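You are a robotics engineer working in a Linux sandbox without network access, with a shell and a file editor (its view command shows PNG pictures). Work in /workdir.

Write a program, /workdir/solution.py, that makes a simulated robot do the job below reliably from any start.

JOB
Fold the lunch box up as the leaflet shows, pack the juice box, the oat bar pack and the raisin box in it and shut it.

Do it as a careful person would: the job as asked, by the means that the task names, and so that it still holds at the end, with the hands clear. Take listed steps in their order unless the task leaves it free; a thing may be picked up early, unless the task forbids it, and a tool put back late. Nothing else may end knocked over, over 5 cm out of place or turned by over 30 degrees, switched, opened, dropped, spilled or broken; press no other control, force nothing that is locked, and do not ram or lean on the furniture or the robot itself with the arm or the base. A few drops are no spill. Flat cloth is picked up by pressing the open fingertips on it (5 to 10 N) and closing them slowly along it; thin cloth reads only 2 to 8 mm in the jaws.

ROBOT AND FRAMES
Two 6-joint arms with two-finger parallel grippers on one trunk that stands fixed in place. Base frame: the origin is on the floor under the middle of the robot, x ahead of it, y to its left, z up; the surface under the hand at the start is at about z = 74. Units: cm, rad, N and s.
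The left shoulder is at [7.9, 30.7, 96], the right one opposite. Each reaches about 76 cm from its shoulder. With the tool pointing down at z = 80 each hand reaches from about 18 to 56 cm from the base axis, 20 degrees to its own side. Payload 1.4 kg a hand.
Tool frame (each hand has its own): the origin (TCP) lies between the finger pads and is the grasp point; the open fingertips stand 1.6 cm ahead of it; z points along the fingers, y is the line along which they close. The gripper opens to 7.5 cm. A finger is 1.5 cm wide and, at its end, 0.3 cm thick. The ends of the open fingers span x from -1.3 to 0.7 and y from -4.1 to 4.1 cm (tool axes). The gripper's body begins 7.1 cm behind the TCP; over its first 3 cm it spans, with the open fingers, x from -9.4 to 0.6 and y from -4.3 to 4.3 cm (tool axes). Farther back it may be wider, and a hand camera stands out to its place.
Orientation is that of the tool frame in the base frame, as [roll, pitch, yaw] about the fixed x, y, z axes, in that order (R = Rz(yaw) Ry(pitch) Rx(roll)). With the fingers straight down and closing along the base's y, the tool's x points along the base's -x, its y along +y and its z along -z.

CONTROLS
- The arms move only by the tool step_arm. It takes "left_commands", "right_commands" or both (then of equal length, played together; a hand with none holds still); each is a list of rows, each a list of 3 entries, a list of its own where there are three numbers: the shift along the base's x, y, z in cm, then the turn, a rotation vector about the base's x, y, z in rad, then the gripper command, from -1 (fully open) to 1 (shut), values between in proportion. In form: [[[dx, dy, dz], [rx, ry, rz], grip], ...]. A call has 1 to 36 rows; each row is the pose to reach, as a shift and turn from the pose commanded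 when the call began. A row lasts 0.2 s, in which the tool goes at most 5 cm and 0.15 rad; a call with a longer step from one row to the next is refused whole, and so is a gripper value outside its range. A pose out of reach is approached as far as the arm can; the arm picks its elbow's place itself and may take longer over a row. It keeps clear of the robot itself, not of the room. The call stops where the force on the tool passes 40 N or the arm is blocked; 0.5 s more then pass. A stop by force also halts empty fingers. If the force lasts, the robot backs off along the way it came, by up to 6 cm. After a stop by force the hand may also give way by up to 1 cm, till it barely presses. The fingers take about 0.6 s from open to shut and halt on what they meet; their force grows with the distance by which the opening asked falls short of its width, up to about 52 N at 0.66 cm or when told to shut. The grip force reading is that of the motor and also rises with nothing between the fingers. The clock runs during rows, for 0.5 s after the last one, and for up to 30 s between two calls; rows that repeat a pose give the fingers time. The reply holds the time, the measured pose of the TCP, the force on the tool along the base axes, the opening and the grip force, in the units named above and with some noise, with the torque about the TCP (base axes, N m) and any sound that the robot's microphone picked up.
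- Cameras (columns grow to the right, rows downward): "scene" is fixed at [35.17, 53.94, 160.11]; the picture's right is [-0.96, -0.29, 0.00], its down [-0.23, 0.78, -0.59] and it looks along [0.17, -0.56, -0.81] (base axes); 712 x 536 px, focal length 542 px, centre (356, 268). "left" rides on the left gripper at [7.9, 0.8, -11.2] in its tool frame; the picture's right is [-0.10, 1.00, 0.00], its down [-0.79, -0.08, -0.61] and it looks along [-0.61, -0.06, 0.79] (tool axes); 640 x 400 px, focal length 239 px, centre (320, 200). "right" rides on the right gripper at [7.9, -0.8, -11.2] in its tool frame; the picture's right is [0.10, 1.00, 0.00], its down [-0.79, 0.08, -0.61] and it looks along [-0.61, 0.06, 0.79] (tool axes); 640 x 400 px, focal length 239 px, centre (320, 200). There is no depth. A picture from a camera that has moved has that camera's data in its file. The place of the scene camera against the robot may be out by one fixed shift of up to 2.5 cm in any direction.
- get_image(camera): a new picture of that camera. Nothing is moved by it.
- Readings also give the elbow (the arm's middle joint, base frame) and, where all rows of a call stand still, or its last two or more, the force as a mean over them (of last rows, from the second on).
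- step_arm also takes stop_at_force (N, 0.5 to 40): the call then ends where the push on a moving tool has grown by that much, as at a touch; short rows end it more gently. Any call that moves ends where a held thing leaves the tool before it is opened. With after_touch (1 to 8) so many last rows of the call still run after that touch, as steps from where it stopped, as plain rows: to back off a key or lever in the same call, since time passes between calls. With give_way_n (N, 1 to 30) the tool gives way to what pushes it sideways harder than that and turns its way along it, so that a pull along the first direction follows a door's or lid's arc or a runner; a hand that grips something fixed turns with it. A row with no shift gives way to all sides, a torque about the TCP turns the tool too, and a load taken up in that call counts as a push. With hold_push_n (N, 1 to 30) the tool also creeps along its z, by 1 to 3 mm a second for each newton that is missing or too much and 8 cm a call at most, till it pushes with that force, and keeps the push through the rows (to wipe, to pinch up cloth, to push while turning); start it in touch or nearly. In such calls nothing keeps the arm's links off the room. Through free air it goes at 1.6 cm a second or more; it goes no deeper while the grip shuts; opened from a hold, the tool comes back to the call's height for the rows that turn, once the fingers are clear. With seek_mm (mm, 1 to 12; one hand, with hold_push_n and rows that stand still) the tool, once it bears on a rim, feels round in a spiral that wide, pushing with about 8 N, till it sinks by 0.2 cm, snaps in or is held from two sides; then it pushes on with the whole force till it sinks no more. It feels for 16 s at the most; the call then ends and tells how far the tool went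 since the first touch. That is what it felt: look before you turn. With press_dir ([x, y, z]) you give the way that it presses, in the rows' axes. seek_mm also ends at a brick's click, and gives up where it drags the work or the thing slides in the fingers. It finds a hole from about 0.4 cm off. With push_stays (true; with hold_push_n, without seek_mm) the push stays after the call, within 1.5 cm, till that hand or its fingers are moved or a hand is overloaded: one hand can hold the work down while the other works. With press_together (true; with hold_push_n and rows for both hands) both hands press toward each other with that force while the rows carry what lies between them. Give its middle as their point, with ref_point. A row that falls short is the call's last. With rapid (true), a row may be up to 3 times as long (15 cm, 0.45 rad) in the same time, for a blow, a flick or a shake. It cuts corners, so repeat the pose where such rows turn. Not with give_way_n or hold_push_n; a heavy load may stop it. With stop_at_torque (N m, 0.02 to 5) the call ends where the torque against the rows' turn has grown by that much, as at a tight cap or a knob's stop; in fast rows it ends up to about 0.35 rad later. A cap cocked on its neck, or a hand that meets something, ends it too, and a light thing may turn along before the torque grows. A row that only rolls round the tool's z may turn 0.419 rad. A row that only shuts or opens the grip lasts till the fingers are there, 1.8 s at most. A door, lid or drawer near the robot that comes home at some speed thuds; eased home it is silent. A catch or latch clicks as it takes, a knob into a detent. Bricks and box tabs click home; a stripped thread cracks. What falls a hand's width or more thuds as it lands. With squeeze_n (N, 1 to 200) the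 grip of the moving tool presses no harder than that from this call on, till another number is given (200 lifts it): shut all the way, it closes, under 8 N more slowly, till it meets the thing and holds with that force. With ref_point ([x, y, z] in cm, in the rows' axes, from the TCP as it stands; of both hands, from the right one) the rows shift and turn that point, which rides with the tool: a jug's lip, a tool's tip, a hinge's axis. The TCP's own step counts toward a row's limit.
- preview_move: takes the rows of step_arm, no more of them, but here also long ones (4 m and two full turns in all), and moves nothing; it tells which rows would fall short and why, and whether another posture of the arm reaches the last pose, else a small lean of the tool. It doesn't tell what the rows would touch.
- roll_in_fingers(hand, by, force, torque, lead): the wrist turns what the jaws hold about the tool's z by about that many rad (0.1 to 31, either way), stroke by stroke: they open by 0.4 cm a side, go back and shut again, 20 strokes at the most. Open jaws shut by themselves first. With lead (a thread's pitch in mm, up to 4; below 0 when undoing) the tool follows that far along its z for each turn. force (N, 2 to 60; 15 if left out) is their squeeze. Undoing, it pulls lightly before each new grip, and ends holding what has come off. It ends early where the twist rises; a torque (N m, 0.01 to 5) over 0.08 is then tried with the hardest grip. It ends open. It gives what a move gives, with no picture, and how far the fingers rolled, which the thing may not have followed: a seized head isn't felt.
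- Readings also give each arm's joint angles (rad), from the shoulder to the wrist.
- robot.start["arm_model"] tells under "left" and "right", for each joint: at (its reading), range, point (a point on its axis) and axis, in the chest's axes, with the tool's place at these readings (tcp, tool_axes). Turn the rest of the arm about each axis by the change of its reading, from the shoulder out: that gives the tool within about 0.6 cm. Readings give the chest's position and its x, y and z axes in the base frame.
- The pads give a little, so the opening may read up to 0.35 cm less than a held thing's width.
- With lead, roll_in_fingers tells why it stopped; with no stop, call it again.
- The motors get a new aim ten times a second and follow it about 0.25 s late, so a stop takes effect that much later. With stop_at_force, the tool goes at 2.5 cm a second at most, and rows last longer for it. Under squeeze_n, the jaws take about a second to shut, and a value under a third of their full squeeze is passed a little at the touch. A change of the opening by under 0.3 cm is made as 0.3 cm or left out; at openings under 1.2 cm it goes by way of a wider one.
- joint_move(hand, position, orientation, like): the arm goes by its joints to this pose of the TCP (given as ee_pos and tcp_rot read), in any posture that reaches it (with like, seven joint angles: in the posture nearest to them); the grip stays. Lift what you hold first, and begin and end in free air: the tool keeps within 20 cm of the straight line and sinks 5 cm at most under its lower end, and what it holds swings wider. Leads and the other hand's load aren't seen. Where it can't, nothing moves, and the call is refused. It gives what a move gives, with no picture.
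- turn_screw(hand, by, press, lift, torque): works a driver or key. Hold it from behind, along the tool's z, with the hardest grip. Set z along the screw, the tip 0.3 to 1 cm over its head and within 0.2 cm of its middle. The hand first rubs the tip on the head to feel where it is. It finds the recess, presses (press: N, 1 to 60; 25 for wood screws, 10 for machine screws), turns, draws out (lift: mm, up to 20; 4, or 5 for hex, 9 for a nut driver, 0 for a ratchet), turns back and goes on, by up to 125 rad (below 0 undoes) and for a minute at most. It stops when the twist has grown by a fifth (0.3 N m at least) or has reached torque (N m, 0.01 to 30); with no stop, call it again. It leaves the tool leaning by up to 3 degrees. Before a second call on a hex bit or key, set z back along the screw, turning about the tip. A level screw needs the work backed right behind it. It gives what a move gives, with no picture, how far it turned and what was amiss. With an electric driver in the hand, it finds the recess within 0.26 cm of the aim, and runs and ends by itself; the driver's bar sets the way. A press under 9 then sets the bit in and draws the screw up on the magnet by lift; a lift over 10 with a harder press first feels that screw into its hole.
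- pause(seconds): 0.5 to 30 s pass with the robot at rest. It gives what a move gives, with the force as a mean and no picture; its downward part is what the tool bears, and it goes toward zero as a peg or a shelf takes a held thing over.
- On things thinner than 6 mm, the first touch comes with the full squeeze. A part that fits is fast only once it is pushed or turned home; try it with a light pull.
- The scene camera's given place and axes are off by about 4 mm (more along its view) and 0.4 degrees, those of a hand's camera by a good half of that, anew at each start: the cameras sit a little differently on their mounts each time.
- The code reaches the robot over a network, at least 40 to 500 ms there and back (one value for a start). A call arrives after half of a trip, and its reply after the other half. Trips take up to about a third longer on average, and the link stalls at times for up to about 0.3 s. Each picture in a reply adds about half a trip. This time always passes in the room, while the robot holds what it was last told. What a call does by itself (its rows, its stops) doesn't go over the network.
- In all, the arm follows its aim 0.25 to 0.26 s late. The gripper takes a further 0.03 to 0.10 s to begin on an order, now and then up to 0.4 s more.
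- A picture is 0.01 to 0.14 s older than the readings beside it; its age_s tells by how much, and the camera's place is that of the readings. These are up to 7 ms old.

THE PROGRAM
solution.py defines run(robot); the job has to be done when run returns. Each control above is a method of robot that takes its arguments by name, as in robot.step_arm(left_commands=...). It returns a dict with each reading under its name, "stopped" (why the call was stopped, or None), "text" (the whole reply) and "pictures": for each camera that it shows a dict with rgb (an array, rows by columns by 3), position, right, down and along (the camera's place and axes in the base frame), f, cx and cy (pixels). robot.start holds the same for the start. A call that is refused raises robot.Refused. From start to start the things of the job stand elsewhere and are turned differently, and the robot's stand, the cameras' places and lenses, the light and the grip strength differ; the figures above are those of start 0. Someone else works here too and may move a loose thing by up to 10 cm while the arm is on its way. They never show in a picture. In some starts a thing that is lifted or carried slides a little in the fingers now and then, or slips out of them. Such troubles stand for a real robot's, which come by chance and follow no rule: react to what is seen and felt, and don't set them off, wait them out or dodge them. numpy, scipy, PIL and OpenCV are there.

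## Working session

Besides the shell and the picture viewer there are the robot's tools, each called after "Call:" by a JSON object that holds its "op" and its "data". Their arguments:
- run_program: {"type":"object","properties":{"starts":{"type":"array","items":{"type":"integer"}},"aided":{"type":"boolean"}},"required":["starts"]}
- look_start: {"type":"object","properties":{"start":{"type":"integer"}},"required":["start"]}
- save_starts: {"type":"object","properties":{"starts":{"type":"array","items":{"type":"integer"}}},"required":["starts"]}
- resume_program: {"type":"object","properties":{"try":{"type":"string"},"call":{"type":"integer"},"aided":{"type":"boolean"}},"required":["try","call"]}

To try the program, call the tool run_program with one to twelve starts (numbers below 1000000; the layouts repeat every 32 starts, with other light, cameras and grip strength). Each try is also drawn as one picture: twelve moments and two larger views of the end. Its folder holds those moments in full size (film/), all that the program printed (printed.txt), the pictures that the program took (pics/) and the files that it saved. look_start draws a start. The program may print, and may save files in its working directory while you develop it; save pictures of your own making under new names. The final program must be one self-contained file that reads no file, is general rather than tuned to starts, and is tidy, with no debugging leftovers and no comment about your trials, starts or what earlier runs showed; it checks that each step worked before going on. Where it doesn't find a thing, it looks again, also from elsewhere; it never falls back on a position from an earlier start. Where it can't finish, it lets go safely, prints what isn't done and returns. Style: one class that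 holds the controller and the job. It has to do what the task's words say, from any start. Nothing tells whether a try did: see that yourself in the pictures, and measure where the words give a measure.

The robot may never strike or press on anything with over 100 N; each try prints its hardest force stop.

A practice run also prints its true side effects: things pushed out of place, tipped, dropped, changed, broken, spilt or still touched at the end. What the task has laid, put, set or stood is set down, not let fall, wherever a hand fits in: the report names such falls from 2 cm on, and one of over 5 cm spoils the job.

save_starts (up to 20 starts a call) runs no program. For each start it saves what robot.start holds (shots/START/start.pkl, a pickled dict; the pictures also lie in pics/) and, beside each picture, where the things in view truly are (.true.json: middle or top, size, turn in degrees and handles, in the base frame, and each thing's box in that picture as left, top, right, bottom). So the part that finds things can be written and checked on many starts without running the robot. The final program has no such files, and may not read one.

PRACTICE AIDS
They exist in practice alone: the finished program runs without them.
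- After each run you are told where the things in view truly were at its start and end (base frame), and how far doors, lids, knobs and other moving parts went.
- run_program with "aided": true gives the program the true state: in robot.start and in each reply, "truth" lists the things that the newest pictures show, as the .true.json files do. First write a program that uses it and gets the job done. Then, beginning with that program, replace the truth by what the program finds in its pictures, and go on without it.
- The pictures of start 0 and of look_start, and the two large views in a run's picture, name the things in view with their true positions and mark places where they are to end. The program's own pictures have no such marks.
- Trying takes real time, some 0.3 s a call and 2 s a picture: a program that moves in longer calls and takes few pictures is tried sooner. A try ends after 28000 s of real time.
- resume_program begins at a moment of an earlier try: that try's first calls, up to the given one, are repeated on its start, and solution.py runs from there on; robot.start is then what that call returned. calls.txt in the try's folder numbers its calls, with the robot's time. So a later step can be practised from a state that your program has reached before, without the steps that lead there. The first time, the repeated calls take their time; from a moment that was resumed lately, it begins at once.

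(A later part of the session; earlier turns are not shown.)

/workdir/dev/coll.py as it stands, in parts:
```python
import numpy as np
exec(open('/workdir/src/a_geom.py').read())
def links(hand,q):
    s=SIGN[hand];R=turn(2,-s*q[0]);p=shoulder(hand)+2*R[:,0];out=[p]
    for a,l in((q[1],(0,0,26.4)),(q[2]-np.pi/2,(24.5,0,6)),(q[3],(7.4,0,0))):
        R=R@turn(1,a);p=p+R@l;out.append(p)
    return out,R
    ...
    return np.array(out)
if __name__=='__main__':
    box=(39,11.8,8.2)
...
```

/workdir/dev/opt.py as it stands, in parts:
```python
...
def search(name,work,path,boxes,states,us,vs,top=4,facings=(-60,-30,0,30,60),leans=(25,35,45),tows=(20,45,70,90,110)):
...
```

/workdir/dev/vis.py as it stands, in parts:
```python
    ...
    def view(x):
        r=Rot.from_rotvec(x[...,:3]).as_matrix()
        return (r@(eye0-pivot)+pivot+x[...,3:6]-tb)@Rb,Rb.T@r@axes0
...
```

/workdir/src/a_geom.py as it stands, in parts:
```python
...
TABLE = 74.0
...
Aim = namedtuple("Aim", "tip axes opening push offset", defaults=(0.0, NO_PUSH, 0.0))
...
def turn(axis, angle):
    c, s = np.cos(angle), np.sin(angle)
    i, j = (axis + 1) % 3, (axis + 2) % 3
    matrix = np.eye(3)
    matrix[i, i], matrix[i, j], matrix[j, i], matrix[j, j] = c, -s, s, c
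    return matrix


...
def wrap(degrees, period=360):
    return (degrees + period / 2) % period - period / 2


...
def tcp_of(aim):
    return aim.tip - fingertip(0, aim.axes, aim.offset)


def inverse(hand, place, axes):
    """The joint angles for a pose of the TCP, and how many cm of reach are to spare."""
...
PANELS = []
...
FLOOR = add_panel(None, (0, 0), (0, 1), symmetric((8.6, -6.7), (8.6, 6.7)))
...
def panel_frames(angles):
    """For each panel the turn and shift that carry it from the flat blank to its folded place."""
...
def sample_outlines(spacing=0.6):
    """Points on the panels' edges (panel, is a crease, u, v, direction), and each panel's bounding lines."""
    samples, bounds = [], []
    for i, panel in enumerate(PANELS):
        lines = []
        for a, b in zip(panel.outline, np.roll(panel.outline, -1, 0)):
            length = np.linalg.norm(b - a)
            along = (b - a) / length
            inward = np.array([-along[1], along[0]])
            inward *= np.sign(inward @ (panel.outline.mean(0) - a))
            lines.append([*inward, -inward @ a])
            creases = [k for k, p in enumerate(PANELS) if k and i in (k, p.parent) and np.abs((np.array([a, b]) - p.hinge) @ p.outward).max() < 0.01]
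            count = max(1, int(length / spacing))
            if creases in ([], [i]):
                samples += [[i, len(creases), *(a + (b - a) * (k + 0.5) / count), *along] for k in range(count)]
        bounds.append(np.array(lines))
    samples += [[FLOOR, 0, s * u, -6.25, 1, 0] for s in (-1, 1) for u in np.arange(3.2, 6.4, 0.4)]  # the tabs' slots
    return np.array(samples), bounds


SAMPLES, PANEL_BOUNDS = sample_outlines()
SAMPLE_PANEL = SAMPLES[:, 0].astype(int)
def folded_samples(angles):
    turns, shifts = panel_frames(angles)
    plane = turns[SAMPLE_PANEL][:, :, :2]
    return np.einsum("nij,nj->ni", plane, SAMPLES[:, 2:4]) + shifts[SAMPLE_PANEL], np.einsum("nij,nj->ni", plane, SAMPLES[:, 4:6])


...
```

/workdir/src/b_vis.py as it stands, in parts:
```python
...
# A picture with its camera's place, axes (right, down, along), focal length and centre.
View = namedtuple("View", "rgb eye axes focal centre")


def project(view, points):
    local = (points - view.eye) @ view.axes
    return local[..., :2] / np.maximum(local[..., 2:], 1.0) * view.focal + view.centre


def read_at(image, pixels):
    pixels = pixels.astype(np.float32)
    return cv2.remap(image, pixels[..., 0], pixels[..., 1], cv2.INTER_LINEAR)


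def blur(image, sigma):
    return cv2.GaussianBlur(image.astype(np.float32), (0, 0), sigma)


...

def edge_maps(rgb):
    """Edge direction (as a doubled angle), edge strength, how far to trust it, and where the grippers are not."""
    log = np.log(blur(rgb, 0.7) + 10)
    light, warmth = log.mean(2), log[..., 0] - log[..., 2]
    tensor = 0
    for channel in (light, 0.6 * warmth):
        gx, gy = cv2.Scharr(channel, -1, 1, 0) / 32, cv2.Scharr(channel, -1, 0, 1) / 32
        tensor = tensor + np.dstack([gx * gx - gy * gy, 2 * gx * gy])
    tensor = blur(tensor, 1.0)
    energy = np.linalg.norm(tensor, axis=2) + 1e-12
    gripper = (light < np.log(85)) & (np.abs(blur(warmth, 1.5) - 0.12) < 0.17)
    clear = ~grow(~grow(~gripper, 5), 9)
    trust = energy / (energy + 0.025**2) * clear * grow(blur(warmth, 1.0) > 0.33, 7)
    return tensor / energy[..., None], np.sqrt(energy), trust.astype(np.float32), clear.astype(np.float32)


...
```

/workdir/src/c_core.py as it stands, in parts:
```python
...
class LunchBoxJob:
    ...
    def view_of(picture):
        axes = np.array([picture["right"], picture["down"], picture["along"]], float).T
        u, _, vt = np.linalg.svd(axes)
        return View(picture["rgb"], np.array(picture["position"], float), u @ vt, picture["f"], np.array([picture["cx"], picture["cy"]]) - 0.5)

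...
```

```bash
cd /workdir; cat > dev/body.py <<'E'
from coll import *
import pickle,re
D=pickle.load(open('/workdir/runs/023_start22/prev.pkl','rb')); B=[]
for aims,t in D:
    m=re.search(r"row (\d+): the arm would meet the robot's body; short by ([\d.]+)",t)
    if m and int(m[1])>1:
        a=Aim(*aims[int(m[1])-1]); B.append(a._replace(tip=a.tip+(float(m[2]),0,0)))
print(len(D),len(B),set(re.sub(r'[\d.]+','',t.split('(')[-1])[:70] for _,t in D))
def pts(a):
    p=tcp_of(a);q,_=inverse('left',p,a.axes);L,R=links('left',q)
    return dict(tip=a.tip,cam=p+a.axes@(8.2,0,-12),w=L[3],j4=L[2],el=L[1],q=np.degrees(q))
np.set_printoptions(precision=1,suppress=True,linewidth=200)
if __name__=='__main__':
  for a in sorted(B,key=lambda a:pts(a)['w'][0])[::6]:
    P=pts(a);print(*[f'{k}{v}' for k,v in P.items() if k!='el'])
E
cd dev; python3 body.py
```

```text
244 201 {"row : the arm would meet the robot's body; short by  cm and  rad; no c", 'row : the arm would meet the other arm; short by  cm and  rad; another', "row : the arm would meet the robot's body; short by  cm and  rad; anot", 'row : the arm would meet the other arm; short by  cm and  rad; no clea', 'every row is in reach'}
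tip[18.2 37.3 88. ] cam[ 4.2 41.3 94.4] w[ 11.7  39.8 105.4] j4[ 11.2  38.9 112.7] q[-59.8 -39.  151.4  59.4  55.8 -71. ]
tip[16.1 34.6 88. ] cam[ 4.1 36.8 98.2] w[ 14.6  37.2 106.5] j4[ 13.8  36.5 113.8] q[-40.  -39.9 149.2  62.4  71.7 -41.6]
tip[24.1 -4.6 82. ] cam[10.7 -7.7 90. ] w[17.   0.4 98.6] j4[ 16.    3.  105.5] q[ 69.6  16.  126.9  15.6 118.3  98.7]
tip[25.4  1.7 74. ] cam[17.6 13.6 81.1] w[18.2  4.6 91. ] j4[16.5  8.2 97.3] q[ 64.4  24.9 142.7 -19.9 104.3 -10.3]
tip[15.  47.2 74. ] cam[ 7.8 43.  87.6] w[18.7 49.3 92.2] j4[18.7 49.3 99.6] q[-56.7  17.6 144.7  17.6  90.  -26.4]
tip[19.2 25.3 88. ] cam[ 11.7  20.4 101.2] w[ 19.4  30.3 106. ] j4[ 18.4  30.3 113.4] q[ -1.2 -33.  147.6  57.2  84.2  47.5]
tip[19.7 27.4 88. ] cam[ 13.9  21.9 101.8] w[ 19.7  33.4 105.7] j4[ 19.1  33.3 113.1] q[-14.  -29.7 146.8  57.9  81.3  46.4]
tip[24.6 44.1 78. ] cam[17.1 53.  88.9] w[20.3 42.2 96.1] j4[ 19.2  41.3 103.4] q[ -40.5   -2.7  155.3   16.6   73.1 -104.8]
tip[25.1 19.6 78. ] cam[17.3 31.9 84.4] w[20.7 25.  95.4] j4[ 17.2  26.2 101.8] q[ 18.9 -12.  168.3  -6.   70.6 -36.2]
tip[22.2 29.8 82. ] cam[24.4 37.9 95.6] w[ 21.1  25.7 100.2] j4[ 21.1  25.7 107.6] q[ 15.9 -16.6 153.2  43.4  90.  -89.3]
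tip[14.8 26.1 88. ] cam[  9.9  34.6 100.6] w[ 21.3  29.4 105.2] j4[ 22.5  29.3 112.6] q[  2.4 -20.8 143.4  66.3  72.  -31. ]
tip[17.4 42.5 74. ] cam[ 9.2 41.  87.6] w[21.6 43.2 92.2] j4[21.6 43.2 99.6] q[-40.3  13.6 151.   15.4  90.  -29.8]
tip[22.3  1.8 78. ] cam[12.9  9.8 88.1] w[21.9  4.5 96.5] j4[ 20.5   6.6 103.5] q[ 58.2  16.8 131.7  11.5  92.1  23.2]
tip[23.9 33.  78. ] cam[19.7 40.1 91.6] w[22.  27.5 95.8] j4[ 21.   27.7 103.2] q[  8.7  -7.5 160.2  18.8  95.3 -67.6]
tip[18. 40. 82.] cam[ 9.8 41.2 95.6] w[ 22.3  39.3 100.2] j4[ 22.3  39.3 107.6] q[-29.9  -8.5 147.3  41.2  90.  -38.5]
tip[23.5 35.4 74. ] cam[17.  48.4 80.6] w[22.4 42.5 91.3] j4[23.8 43.5 98.5] q[-37.2  19.3 147.1  26.7  57.2 -97.6]
tip[27.1 26.9 74. ] cam[28.7 33.  88.6] w[22.7 21.3 91.3] j4[22.1 21.6 98.7] q[ 27.6  13.  156.8   5.5  98.8 -88.5]
tip[18.7 45.2 82. ] cam[10.8 47.8 95.6] w[ 22.8  43.9 100.2] j4[ 22.8  43.9 107.6] q[-39.6  -1.4 141.   40.4  90.  -57.5]
tip[21.8 17.5 82. ] cam[20.6 18.6 97.8] w[23.1 31.4 94.5] j4[ 23.8  31.4 101.9] q[ -4.5   2.4 155.7  26.8  55.3  72.3]
tip[22.9 22.1 82. ] cam[13.9 27.4 94. ] w[ 23.3  20.5 100.7] j4[ 22.2  21.1 107.9] q[ 28.7  -9.7 147.3  32.6  92.4  -5.8]
tip[20.4 23.8 82. ] cam[14.3 18.2 95.6] w[ 23.5  26.8 100.2] j4[ 23.5  26.8 107.6] q[ 10.4 -10.8 149.1  41.7  90.   53.5]
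tip[22.8 -2.7 74. ] cam[21.6 11.8 80.4] w[23.6  4.3 91.4] j4[21.5  7.3 97.8] q[ 55.6  27.9 134.5 -12.2  70.7 -20.4]
tip[20.1 36.9 82. ] cam[13.9 34.1 96.4] w[23.8 42.8 99.4] j4[ 24.5  43.3 106.8] q[-35.6   2.1 139.9  44.7  82.6   3. ]
tip[20.4 33.8 88. ] cam[ 13.5  29.2 101.6] w[ 24.   36.2 106.2] j4[ 24.   36.2 113.6] q[-19.  -15.3 137.1  58.1  90.   14.6]
tip[26.3 -0.9 74. ] cam[29.8  8.8 86.2] w[24.1 -1.5 92.6] j4[23.6 -0.5 99.9] q[ 60.1  35.1 113.1  22.7  85.7 -56. ]
tip[24.4 30.7 74. ] cam[27.1 42.9 84. ] w[24.2 33.  92.6] j4[25.  33.1 99.9] q[  -9.3   10.7  153.8   21.7   70.9 -115. ]
tip[22.  17.3 74. ] cam[17.6 10.3 87.6] w[24.3 21.  92.2] j4[24.3 21.  99.6] q[ 26.3  13.4 151.3  15.3  90.   84.3]
tip[21.1 41.8 78. ] cam[14.8 47.2 91.6] w[24.4 39.  96.2] j4[ 24.4  39.  103.6] q[-26.2   3.4 148.3  28.3  90.  -66.5]
tip[22.  34.7 78. ] cam[17.2 41.4 91.6] w[24.5 31.2 96.2] j4[ 24.5  31.2 103.6] q[ -3.7  -0.7 152.5  28.2  90.  -58.1]
tip[20.6 32.9 74. ] cam[12.5 31.1 87.6] w[24.8 33.8 92.2] j4[24.8 33.8 99.6] q[-11.3  11.5 154.1  14.4  90.    0.8]
tip[25.1 26.1 82. ] cam[14.1 29.1 93.1] w[ 25.4  31.3 100. ] j4[ 23.9  31.2 107.2] q[ -3.7  -9.9 149.5  28.6  73.8   0.4]
tip[32.6 42.  78. ] cam[18.6 37.9 84.4] w[26.  40.  95.4] j4[ 22.2  38.1 101.5] q[-26.6   4.1 155.3 -14.   84.1  -8.7]
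tip[31.3 36.7 74. ] cam[18.3 42.3 81.4] w[27.7 43.9 90.9] j4[26.7 43.3 98.2] q[-32.7  23.2 141.6   6.3  56.  -36.8]
tip[28.8 24.8 74. ] cam[18.3 26.  86. ] w[29.9 24.8 92.7] j4[ 28.6  25.1 100. ] q[ 12.2  16.8 144.5   8.7  90.4   5.9]
```

```bash
cd /workdir/dev; cat > body2.py <<'E'
from body import *
from scipy.optimize import differential_evolution
def boxd(p,lo,hi): return np.linalg.norm(np.maximum(0,np.maximum(lo-p,p-hi)),axis=-1)
# points in tool frame
T=np.array([[8.2,0,-12],[-4.4,0,-16.6],[-4.4,0,-8],[0,4.5,-8],[0,-4.5,-8],[-9,4.5,-8],[-9,-4.5,-8]])
P=np.array([tcp_of(a)+T@a.axes.T for a in B])
W=np.array([pts(a)['w'] for a in B])
def f(x,full=False):
    lo,hi=np.array([-20,-x[0],x[1]]),np.array([13,x[0],x[2]])
    d=boxd(P,lo,hi)
    c=[d[:,0]-x[3],d[:,1]-x[4],d[:,2]-x[5],np.hypot(P[:,1,0]-6,P[:,1,1]-30)-x[6],np.linalg.norm(P[:,0]-(6,30,x[8]),axis=1)-x[7]]
    m=np.min(c,0)
    return (m,np.argmin(c,0)) if full else np.abs(m).mean()
r=differential_evolution(f,[(35,50),(84,92),(90,98),(3,9),(3,13),(3,13),(12,22),(5,16),(92,104)],seed=1,maxiter=300);print(r.x,r.fun)
m,w=f(r.x,True);print(np.percentile(m,[0,5,25,50,75,95,100]),np.bincount(w))
for i in np.argsort(-m)[:8]: print(m[i].round(1),w[i],*[f'{k}{v}' for k,v in pts(B[i]).items() if k!='el'])
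E
python3 body2.py
```

```text
244 201 {"row : the arm would meet the robot's body; short by  cm and  rad; no c", 'row : the arm would meet the other arm; short by  cm and  rad; no clea', 'every row is in reach', "row : the arm would meet the robot's body; short by  cm and  rad; anot", 'row : the arm would meet the other arm; short by  cm and  rad; another'}
[40.9 90.6 90.   3.  10.3  9.9 12.8  8.8 96.5] 1.2977769728232746
[-5.9 -2.7 -0.9 -0.   0.8  3.5  5.3] [54 71 57  4 15]
5.3 0 tip[30.5 27.9 74. ] cam[18.4 28.5 84.3] w[28.5 25.1 92.4] j4[26.3 25.5 99.5] q[ 12.4  14.5 150.4  -2.5  99.6  -2. ]
4.9 1 tip[30.2  2.9 74. ] cam[18.8 -5.5 81.3] w[28.1 -4.8 90.9] j4[29.2 -6.6 98. ] q[ 57.6  51.4  87.3  57.4 121.5  82.9]
4.7 1 tip[31.3 36.7 74. ] cam[18.3 42.3 81.4] w[27.7 43.9 90.9] j4[26.7 43.3 98.2] q[-32.7  23.2 141.6   6.3  56.  -36.8]
4.5 0 tip[26.2 26.5 74. ] cam[18.4 34.5 85.4] w[31.2 36.8 88.8] j4[32.8 37.2 96. ] q[-15.1  32.1 134.   26.7  57.1 -20.1]
4.3 2 tip[19.5 38.7 74. ] cam[18.3 51.7 83.2] w[27.4 44.6 90. ] j4[30.6 46.8 96.2] q[-34.3  34.2 128.6  49.5  75.6 -93.1]
4.2 1 tip[20.4 26.  74. ] cam[21.7 26.4 89.9] w[26.8 38.4 86.5] j4[30.1 39.7 93. ] q[-21.9  37.6 137.9  33.2  69.   39.7]
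4.1 0 tip[28.8 24.8 74. ] cam[18.3 26.  86. ] w[29.9 24.8 92.7] j4[ 28.6  25.1 100. ] q[ 12.2  16.8 144.5   8.7  90.4   5.9]
4.0 0 tip[28.8  1.3 74. ] cam[18.3  0.9 86. ] w[29.9  2.2 92.7] j4[ 29.3   2.9 100. ] q[ 49.4  35.8 111.6  24.9  96.4  53.9]
```

```bash
cd /workdir/dev; cat > body2.py <<'E'
from body import *
from scipy.optimize import differential_evolution
def boxd(p,lo,hi): return np.linalg.norm(np.maximum(0,np.maximum(lo-p,p-hi)),axis=-1)
T=np.array([[8.2,0,-12],[-4.4,0,-16.6],[-4.4,0,-8],[0,0,0]])
P=np.array([tcp_of(a)+T@a.axes.T for a in B])
def f(x,full=False):
    lo,hi=np.array([-20,-x[0],x[1]]),np.array([x[8],x[0],x[2]])
    d=boxd(P,lo,hi)
    c=[d[:,0]-x[3],d[:,1]-x[4],d[:,2]-x[5],np.hypot(P[:,1,0]-6,P[:,1,1]-30)-x[6],d[:,3]-x[7],np.linalg.norm(P[:,0]-(6,30,x[10]),axis=1)-x[9]]
    m=np.min(c,0)
    return (m,np.argmin(c,0)) if full else np.abs(m).mean()
r=differential_evolution(f,[(35,55),(70,90),(76,95),(1,9),(3,13),(3,13),(10,22),(1,9),(10,17),(5,14),(84,98)],seed=1,maxiter=400);print(r.x,r.fun)
m,w=f(r.x,True);print(np.percentile(m,[0,5,25,50,75,95,100]),np.bincount(w))
for i in np.r_[np.argsort(-m)[:8],np.argsort(m)[:4]]: print(m[i].round(1),w[i],*[f'{k}{v}' for k,v in pts(B[i]).items() if k!='el'])
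E
python3 body2.py | tail -n +2
```

```text
[42.6 77.5 86.7  1.   3.   6.8 13.4  1.  17.   8.7 96.4] 0.5704320370101079
[-2.3 -1.7 -0.4 -0.   0.4  1.1  1.4] [ 43   0 119  10   6  23]
1.4 2 tip[20.4 23.8 82. ] cam[14.3 18.2 95.6] w[ 23.5  26.8 100.2] j4[ 23.5  26.8 107.6] q[ 10.4 -10.8 149.1  41.7  90.   53.5]
1.3 2 tip[19.5 37.9 82. ] cam[12.8 44.6 94.8] w[ 23.5  38.8 100.3] j4[ 24.2  39.1 107.6] q[-26.7  -4.7 144.1  46.3  81.7 -59.2]
1.3 2 tip[21.  40.6 82. ] cam[15.5 51.5 92.2] w[ 22.2  43.4 100.5] j4[ 23.2  44.2 107.8] q[-39.5  -0.5 139.7  50.7  72.6 -96.5]
1.3 2 tip[20.1 20.7 82. ] cam[13.7 15.4 95.6] w[ 23.4  23.4 100.2] j4[ 23.4  23.4 107.6] q[ 20.8  -8.8 147.5  41.3  90.   60. ]
1.2 2 tip[20.6 29.3 82. ] cam[15.3 22.9 95.6] w[ 23.4  32.6 100.2] j4[ 23.4  32.6 107.6] q[ -8.5 -11.5 149.6  41.9  90.   41.5]
1.2 2 tip[21.2 27.6 82. ] cam[15.4 36.3 94. ] w[ 22.   26.8 100.7] j4[ 21.1  27.  108. ] q[ 11.3 -18.  152.9  38.3  82.6 -43.9]
1.2 2 tip[21.2 -0.3 82. ] cam[14.2  7.6 94. ] w[ 21.6  -1.3 100.7] j4[ 21.1  -0.3 108. ] q[ 63.5  22.  111.4  37.2  93.5  13.7]
1.1 2 tip[21.4 43.8 82. ] cam[14.  51.1 94. ] w[ 21.4  42.1 100.7] j4[ 21.   41.8 108. ] q[-38.1  -8.3 146.   38.4  80.8 -86.4]
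-2.3 2 tip[27.7  3.5 78. ] cam[21.2 11.6 90.1] w[16.6 -0.8 92.5] j4[16.   0.8 99.7] q[ 71.   29.  125.1  13.1 122.9 -33.8]
-2.2 3 tip[16.1 34.6 88. ] cam[ 4.1 36.8 98.2] w[ 14.6  37.2 106.5] j4[ 13.8  36.5 113.8] q[-40.  -39.9 149.2  62.4  71.7 -41.6]
-2.1 2 tip[17.4 42.5 74. ] cam[ 9.2 41.  87.6] w[21.6 43.2 92.2] j4[21.6 43.2 99.6] q[-40.3  13.6 151.   15.4  90.  -29.8]
-2.1 2 tip[17.1 43.9 74. ] cam[ 8.8 43.3 87.6] w[21.4 44.2 92.2] j4[21.4 44.2 99.6] q[-42.8  14.3 149.9  15.8  90.  -38.6]
```

```bash
cd /workdir/dev; cat > off.py <<'E'
import pickle,json,glob,sys,time
src=''.join(open(f).read() for f in sorted(glob.glob('/workdir/src/[a-x]_*.py'))+['/workdir/src/z_dev.py'])
exec(compile(src,'sol','exec'))
POSES=pickle.load(open('/workdir/dev/poses.pkl','rb'))
def start(k): return pickle.load(open(f'/workdir/shots/{k}/start.pkl','rb'))
def truepose(k): p=POSES[k]; return np.array([p[0],p[1],np.degrees(p[2])])
class Fake:
    def __init__(s,k): s.start=start(k); s.Refused=Exception
def rundir(n): return sorted(glob.glob('/workdir/runs/%03d_*'%n))
def load_log(d):
    L=pickle.load(open(d+'/log.pkl','rb'))
    for r in L: v=r['view']; r['view']=View(cv2.imdecode(v[0],1),*v[1:])
    return L
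E
cat > t7.py <<'E'
from off import *
for k in range(0,32):
    S=start(k);x,y,yaw=truepose(k);out=[]
    for c in('scene','left'):
        v=LunchBoxJob.view_of(S['pictures'][c]);log=np.log(blur(v.rgb,1.5)+10)
        W=np.dstack([log[...,0]-log[...,2],log[...,1]-(log[...,0]+log[...,2])/2,np.exp(log.mean(2))-10])
        g=np.mgrid[-5:5:11j,-10:20:31j].reshape(2,-1).T
        P=np.c_[g,0*g[:,0]]@turn(2,np.radians(yaw)).T+(x,y,74)
        a=read_at(W,project(v,P)[None])[0];a=a[(a[:,0]>.33)]
        b=W[W[...,0]<-.02]
        out.append('card %s table %s'%(np.median(a,0) if len(a) else '',np.median(b,0)))
    if k%2==0: print(k,*out)
E
python3 t7.py
```

```text
0 card [  0.63   0.09 142.53] table [ -0.06   0.06 122.5 ] card [  0.64   0.08 139.49] table [ -0.05   0.05 117.43]
2 card [  0.47   0.1  115.95] table [ -0.23   0.07 129.13] card [  0.61   0.06 120.64] table [ -0.08   0.03 135.41]
4 card [  0.62   0.08 116.8 ] table [ -0.07   0.06 115.44] card [  0.6    0.07 111.65] table [ -0.1    0.04 110.7 ]
6 card [  0.55   0.07 130.53] table [ -0.13   0.05 100.33] card [  0.59   0.07 132.86] table [ -0.1    0.04 112.59]
8 card [  0.62   0.09 105.77] table [ -0.1    0.06 135.54] card [  0.61   0.09 128.19] table [ -0.1    0.06 162.85]
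10 card [  0.52   0.09 113.95] table [ -0.17   0.05 122.13] card [  0.58   0.05 138.67] table [ -0.1    0.01 149.01]
12 card [  0.55   0.09 115.27] table [ -0.16   0.05 128.54] card [  0.59   0.07 109.65] table [ -0.11   0.04 133.35]
14 card [  0.45   0.07 114.78] table [ -0.23   0.04 106.5 ] card [  0.44   0.08 110.25] table [ -0.25   0.05 114.01]
16 card [ 0.58  0.09 94.83] table [ -0.14   0.06 113.24] card [  0.52   0.1  107.66] table [ -0.19   0.06 137.38]
18 card [ 0.62  0.07 96.59] table [ -0.09   0.04 115.82] card [  0.6    0.08 103.53] table [ -0.11   0.05 130.28]
20 card [  0.6    0.08 101.83] table [ -0.12   0.06 108.4 ] card [  0.57   0.08 121.03] table [ -0.13   0.04 140.93]
22 card [  0.6    0.1  116.74] table [-0.08  0.08 91.5 ] card [  0.59   0.1  115.46] table [ -0.1    0.07 106.92]
24 card [  0.54   0.08 104.31] table [ -0.17   0.05 108.91] card [  0.58   0.07 119.01] table [ -0.11   0.04 121.85]
26 card [ 0.63  0.08 99.39] table [ -0.09   0.04 120.2 ] card [  0.48   0.11 121.82] table [ -0.22   0.06 139.89]
28 card [  0.48   0.08 136.76] table [ -0.19   0.06 136.07] card [  0.49   0.09 139.19] table [ -0.18   0.07 114.55]
30 card [  0.49   0.06 151.57] table [ -0.19   0.04 117.56] card [  0.48   0.05 120.4 ] table [-0.18  0.03 99.71]
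```

```bash
cd /workdir; python3 - <<'E'
p='src/b_vis.py'; s=open(p).read()
s=s.replace('''def edge_maps(rgb):''','''def tints(rgb, sigma):
    """Warmth (red against blue), greenness and lightness, all as logarithms."""
    red, green, blue = np.log(blur(rgb, sigma) + 10).transpose(2, 0, 1)
    return red - blue, green - (red + blue) / 2, (red + green + blue) / 3


def white_balance(rgb):
    """The gains that give the table, the bluest large thing in a picture, a standard colour."""
    warmth, greenness, light = tints(rgb, 3)
    lit = light > np.log(60)
    table = lit & (warmth < np.percentile(warmth[lit], 3) + 0.08)
    warm, green = TABLE_WARMTH - np.median(warmth[table]), TABLE_GREENNESS - np.median(greenness[table])
    return np.exp([warm / 2, green, -warm / 2]).astype(np.float32)


def search_box(view, angles, xs, ys, yaws):
    """The pose, out of a grid, at which the most free edges have card inside and table outside; and that share."""
    warmth = tints(view.rgb, 1.5)[0]
    card = np.clip((warmth - 0.25) / 0.15, 0, 1) - np.clip((0.02 - warmth) / 0.1, 0, 1)
    free = np.flatnonzero(SAMPLES[:, 1] == 0)[::3]
    points, inward = folded_samples(angles)[0][free], (panel_frames(angles)[0][SAMPLE_PANEL[free]][:, :, :2] @ SAMPLES[free, 6:8, None])[..., 0]
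    places = np.array([(x, y, TABLE) for x in xs for y in ys])
    scores = []
    for yaw in yaws:
        inside, outside = (read_at(card, project(view, places[:, None] + (points + d * inward) @ turn(2, np.radians(yaw)).T)) for d in (1.5, -1.5))
        scores.append((inside - outside + np.minimum(inside, 0)).mean(1) / 2)
    k, i = np.unravel_index(np.argmax(scores), np.shape(scores))
    return np.append(places[i, :2], yaws[k]), scores[k][i]


def edge_maps(rgb):''')
s=s.replace('''View = namedtuple("View", "rgb eye axes focal centre")
''','''View = namedtuple("View", "rgb eye axes focal centre")
TABLE_WARMTH, TABLE_GREENNESS = -0.2, 0.05
''')
open(p,'w').write(s)
p='src/a_geom.py'; s=open(p).read()
s=s.replace("*(a + (b - a) * (k + 0.5) / count), *along]","*(a + (b - a) * (k + 0.5) / count), *along, *inward]")
s=s.replace("[[FLOOR, 0, s * u, -6.25, 1, 0] for","[[FLOOR, 0, s * u, -6.25, 1, 0, 0, 0] for")
s=s.replace("(panel, is a crease, u, v, direction)","(panel, is a crease, u, v, along, inward)")
open(p,'w').write(s)
E
cd dev; cat > t8.py <<'E'
from off import *
for k in range(0,32):
    S=start(k);T=truepose(k);out=[]
    for c in('scene','left','right'):
        v=LunchBoxJob.view_of(S['pictures'][c]);g=white_balance(v.rgb);v=v._replace(rgb=v.rgb*g);t=time.time()
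        p,sc=search_box(v,np.zeros(len(PANELS)),np.arange(20,70,2),np.arange(-16,50,2),np.arange(-180,180,5))
        d=p-T;d[2]=wrap(d[2]);out.append('%.2f %-16s w%+.2f g%+.2f|'%(sc,d.round(0),2*np.log(g[0]),np.log(g[1])))
    print(k,*out)
print(time.time()-t)
E
python3 t8.py
```

```text
0 0.40 [-0.  3. -1.]    w-0.15 g-0.01| 0.30 [ 4. -1.  4.]    w-0.15 g-0.00| 0.30 [-0. -1.  4.]    w-0.07 g-0.00|
1 0.49 [2. 0. 1.]       w-0.17 g+0.01| 0.47 [-2.  0. -4.]    w-0.08 g-0.01| 0.33 [-2. -2.  1.]    w-0.04 g-0.00|
2 0.55 [-3. -1. -1.]    w+0.03 g-0.02| 0.54 [ 1. -1. -1.]    w-0.12 g+0.02| 0.27 [-5. -1.  4.]    w-0.08 g+0.01|
3 0.59 [-2. -0.  2.]    w-0.09 g-0.01| 0.56 [ 0. -0.  2.]    w-0.06 g-0.01| 0.33 [ 2.  2. -3.]    w-0.14 g+0.02|
4 0.59 [ 0. -1.  1.]    w-0.13 g-0.01| 0.47 [-2. -1. -4.]    w-0.10 g+0.00| 0.22 [ 4.  3. -4.]    w-0.10 g+0.01|
5 0.59 [-1.  0. -0.]    w-0.01 g-0.03| 0.46 [-1. -2. -0.]    w-0.14 g-0.02| 0.32 [ 1.  2. -0.]    w-0.15 g-0.01|
6 0.49 [ 0. -0.  1.]    w-0.07 g+0.00| 0.50 [ 0. -2.  1.]    w-0.10 g+0.01| 0.25 [ 2.  2. -4.]    w-0.12 g+0.02|
7 0.61 [1. 2. 3.]       w-0.09 g-0.00| 0.56 [ 1. -0.  8.]    w-0.08 g+0.01| 0.18 [-9. -6. 93.]    w-0.14 g+0.01|
8 0.63 [-3. -1. -3.]    w-0.10 g-0.01| 0.51 [ 1. -3.  2.]    w-0.10 g-0.01| 0.35 [1. 1. 2.]       w-0.01 g+0.01|
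9 0.62 [-0. -3.  1.]    w+0.00 g-0.02| 0.49 [ 2. -1.  1.]    w-0.02 g+0.01| 0.32 [2. 1. 1.]       w+0.01 g-0.00|
10 0.63 [2. 1. 2.]       w-0.02 g-0.00| 0.44 [ 2. -1.  2.]    w-0.10 g+0.04| 0.11 [-2.  5.  2.]    w-0.09 g+0.01|
11 0.56 [ 0.  2. -1.]    w-0.06 g+0.00| 0.42 [ 0. -0. -1.]    w-0.05 g+0.01| 0.15 [ 2.  6. -1.]    w-0.04 g+0.01|
12 0.54 [ 1. -0.  1.]    w-0.04 g-0.00| 0.46 [ 1. -0. -4.]    w-0.09 g+0.01| 0.25 [-1. -4.  6.]    w-0.05 g+0.00|
13 0.61 [ 2. -1. -0.]    w-0.05 g-0.02| 0.59 [ 0. -1. -0.]    w-0.06 g+0.01| 0.25 [-2. -1. -0.]    w-0.07 g+0.01|
14 0.61 [-3.  1. -1.]    w+0.05 g+0.00| 0.31 [-1. -1. -1.]    w+0.05 g-0.00| 0.18 [-3. -3. 94.]    w-0.00 g+0.02|
15 0.55 [1. 2. 2.]       w-0.05 g-0.00| 0.43 [ 1. -2.  2.]    w-0.08 g+0.00| 0.19 [ 1. -4. -3.]    w-0.03 g+0.01|
16 0.58 [-1. -2. -2.]    w-0.06 g-0.01| 0.36 [ 1. -2.  3.]    w-0.01 g-0.01| 0.35 [ 1.  2. -2.]    w-0.12 g+0.02|
17 0.50 [-0. -1. -3.]    w-0.08 g-0.01| 0.37 [-0. -1. -3.]    w-0.05 g-0.01| 0.35 [-0.  1.  2.]    w-0.15 g+0.01|
18 0.65 [ 0. -1.  2.]    w-0.11 g+0.01| 0.46 [-2.  1.  2.]    w-0.09 g+0.00| 0.21 [0. 7. 2.]       w-0.05 g-0.00|
19 0.44 [ 2.  1. -0.]    w-0.03 g+0.04| 0.58 [ 0.  1. -0.]    w-0.08 g+0.01| 0.51 [ 2. -1. -0.]    w-0.06 g+0.01|
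20 0.59 [0. 0. 1.]       w-0.08 g-0.01| 0.36 [ 0. -4.  1.]    w-0.07 g+0.01| 0.21 [ 4.  2. -4.]    w-0.08 g-0.00|
21 0.66 [1. 1. 2.]       w-0.02 g-0.01| 0.45 [ 1. -5. -3.]    w-0.00 g-0.00| 0.26 [-3.  1.  2.]    w-0.05 g+0.05|
22 0.62 [-1. -0.  2.]    w-0.12 g-0.03| 0.57 [ 1. -2.  2.]    w-0.10 g-0.02| 0.36 [-3. -2.  2.]    w-0.11 g-0.01|
23 0.48 [2. 1. 1.]       w-0.10 g-0.01| 0.52 [-0. -1.  1.]    w-0.10 g-0.02| 0.34 [ 2. -1.  1.]    w-0.10 g-0.00|
24 0.69 [-1.  1.  1.]    w-0.03 g-0.00| 0.52 [ 1. -1.  6.]    w-0.09 g+0.01| 0.24 [-1. -1.  1.]    w-0.08 g+0.02|
25 0.52 [ 2. -1.  0.]    w+0.02 g-0.00| 0.36 [-2.  1.  0.]    w-0.00 g-0.00| 0.08 [ -6. -19. -55.] w-0.04 g+0.01|
26 0.69 [ 1.  2. -2.]    w-0.11 g+0.01| 0.37 [-1.  0. -2.]    w+0.03 g-0.01| 0.44 [-1.  2.  3.]    w-0.05 g+0.00|
27 0.66 [ 0. -1.  1.]    w-0.07 g-0.02| 0.46 [-2.  1.  1.]    w-0.16 g+0.00| 0.10 [-10.  -7.  96.] w-0.10 g-0.01|
28 0.53 [ 0.  3. -2.]    w-0.00 g-0.01| 0.53 [0. 1. 3.]       w-0.01 g-0.01| 0.31 [ 0.  3. -2.]    w-0.03 g+0.01|
29 0.38 [1. 1. 1.]       w+0.05 g-0.00| 0.42 [-1. -1.  1.]    w-0.01 g-0.00| 0.38 [1. 1. 1.]       w+0.02 g-0.01|
30 0.57 [-2. -0. -2.]    w-0.01 g+0.01| 0.56 [ 2. -0. -2.]    w-0.01 g+0.02| 0.32 [ 4.  2. -2.]    w-0.00 g+0.02|
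31 0.49 [-1. -1.  1.]    w-0.04 g-0.01| 0.58 [ 3.  1. -4.]    w+0.02 g-0.01| 0.37 [ 3.  3. -4.]    w-0.06 g+0.01|
1.7477962970733643
```

```bash
cd /workdir; cat dev/opt.py
```

```text
import sys,itertools;sys.path.insert(0,'dev')
from coll import *
def swing(panel,along,r,a):
    _,h,o,_=PANELS[panel];c,s=np.cos(np.radians(a)),np.sin(np.radians(a));return(*(h+along*np.abs(o[::-1])+(r*c+.3)*o),r*s)
def ang(**k):
    a=np.zeros(15)
    for i,v in k['d'].items():a[i]=v
    return a
def search(name,work,path,boxes,states,us,vs,top=4,facings=(-60,-30,0,30,60),leans=(25,35,45),tows=(20,45,70,90,110)):
    pin=HANDS[work=='left'];sg=SIGN[work];res=[]
    W=[[pose(work,b,*p) for p in path] for b in boxes];print(name,'work extra lean',[max(w.press for w in ws) for ws in W])
    W=[np.vstack([spheres(work,w) for w in ws]) for ws in W]
    arm=[np.where(w[:,3]>3.35)[0] for w in W]
    for u,v,f,t,l in itertools.product(us,vs,facings,tows,leans):
        g=[]
        for b,w,ar in zip(boxes,W,arm):
            a=pose(pin,b,(u,v,.25),f*sg,t*sg,l)
            if a is None or a.press>4: g=None;break
            S=spheres(pin,a);A=S[:,3]>3.35
            g.append([gap(S,w),min(gap(S[A],w),gap(S,w[ar]))-3,min(card_gap(S,b,ang(d=d),[k for k in range(1,15) if k in d or PANELS[k].parent in d]).min() for d in states)+1.5,(S[:,2]-S[:,3]-TABLE)[np.linalg.norm(S[:,:3]-a.tip,axis=1)>4].min()+1])
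        if g: g=np.min(g,0);res.append((min(g.min(),3.5)-l*.02,u,v,f*sg,t*sg,l,g.round(1)))
    for r in sorted(res,key=lambda r:-r[0])[:top]:print('   ',r[1:])
if __name__=='__main__':
  for s in(1,-1):
    path=[(swing(SIDE[s],3,r,a),-90) for r,a in((7.5,0),(4.9,60),(4.9,100),(4.9,137))]
    search('side%d'%s,'left',path,[(34 if s>0 else 37,18,0),(42,18,0)],[{SIDE[s]:a,SIDE[-s]:78*(s<0)+.1} for a in(100,137)],(-2*s,-4*s,0),(-5,))
```

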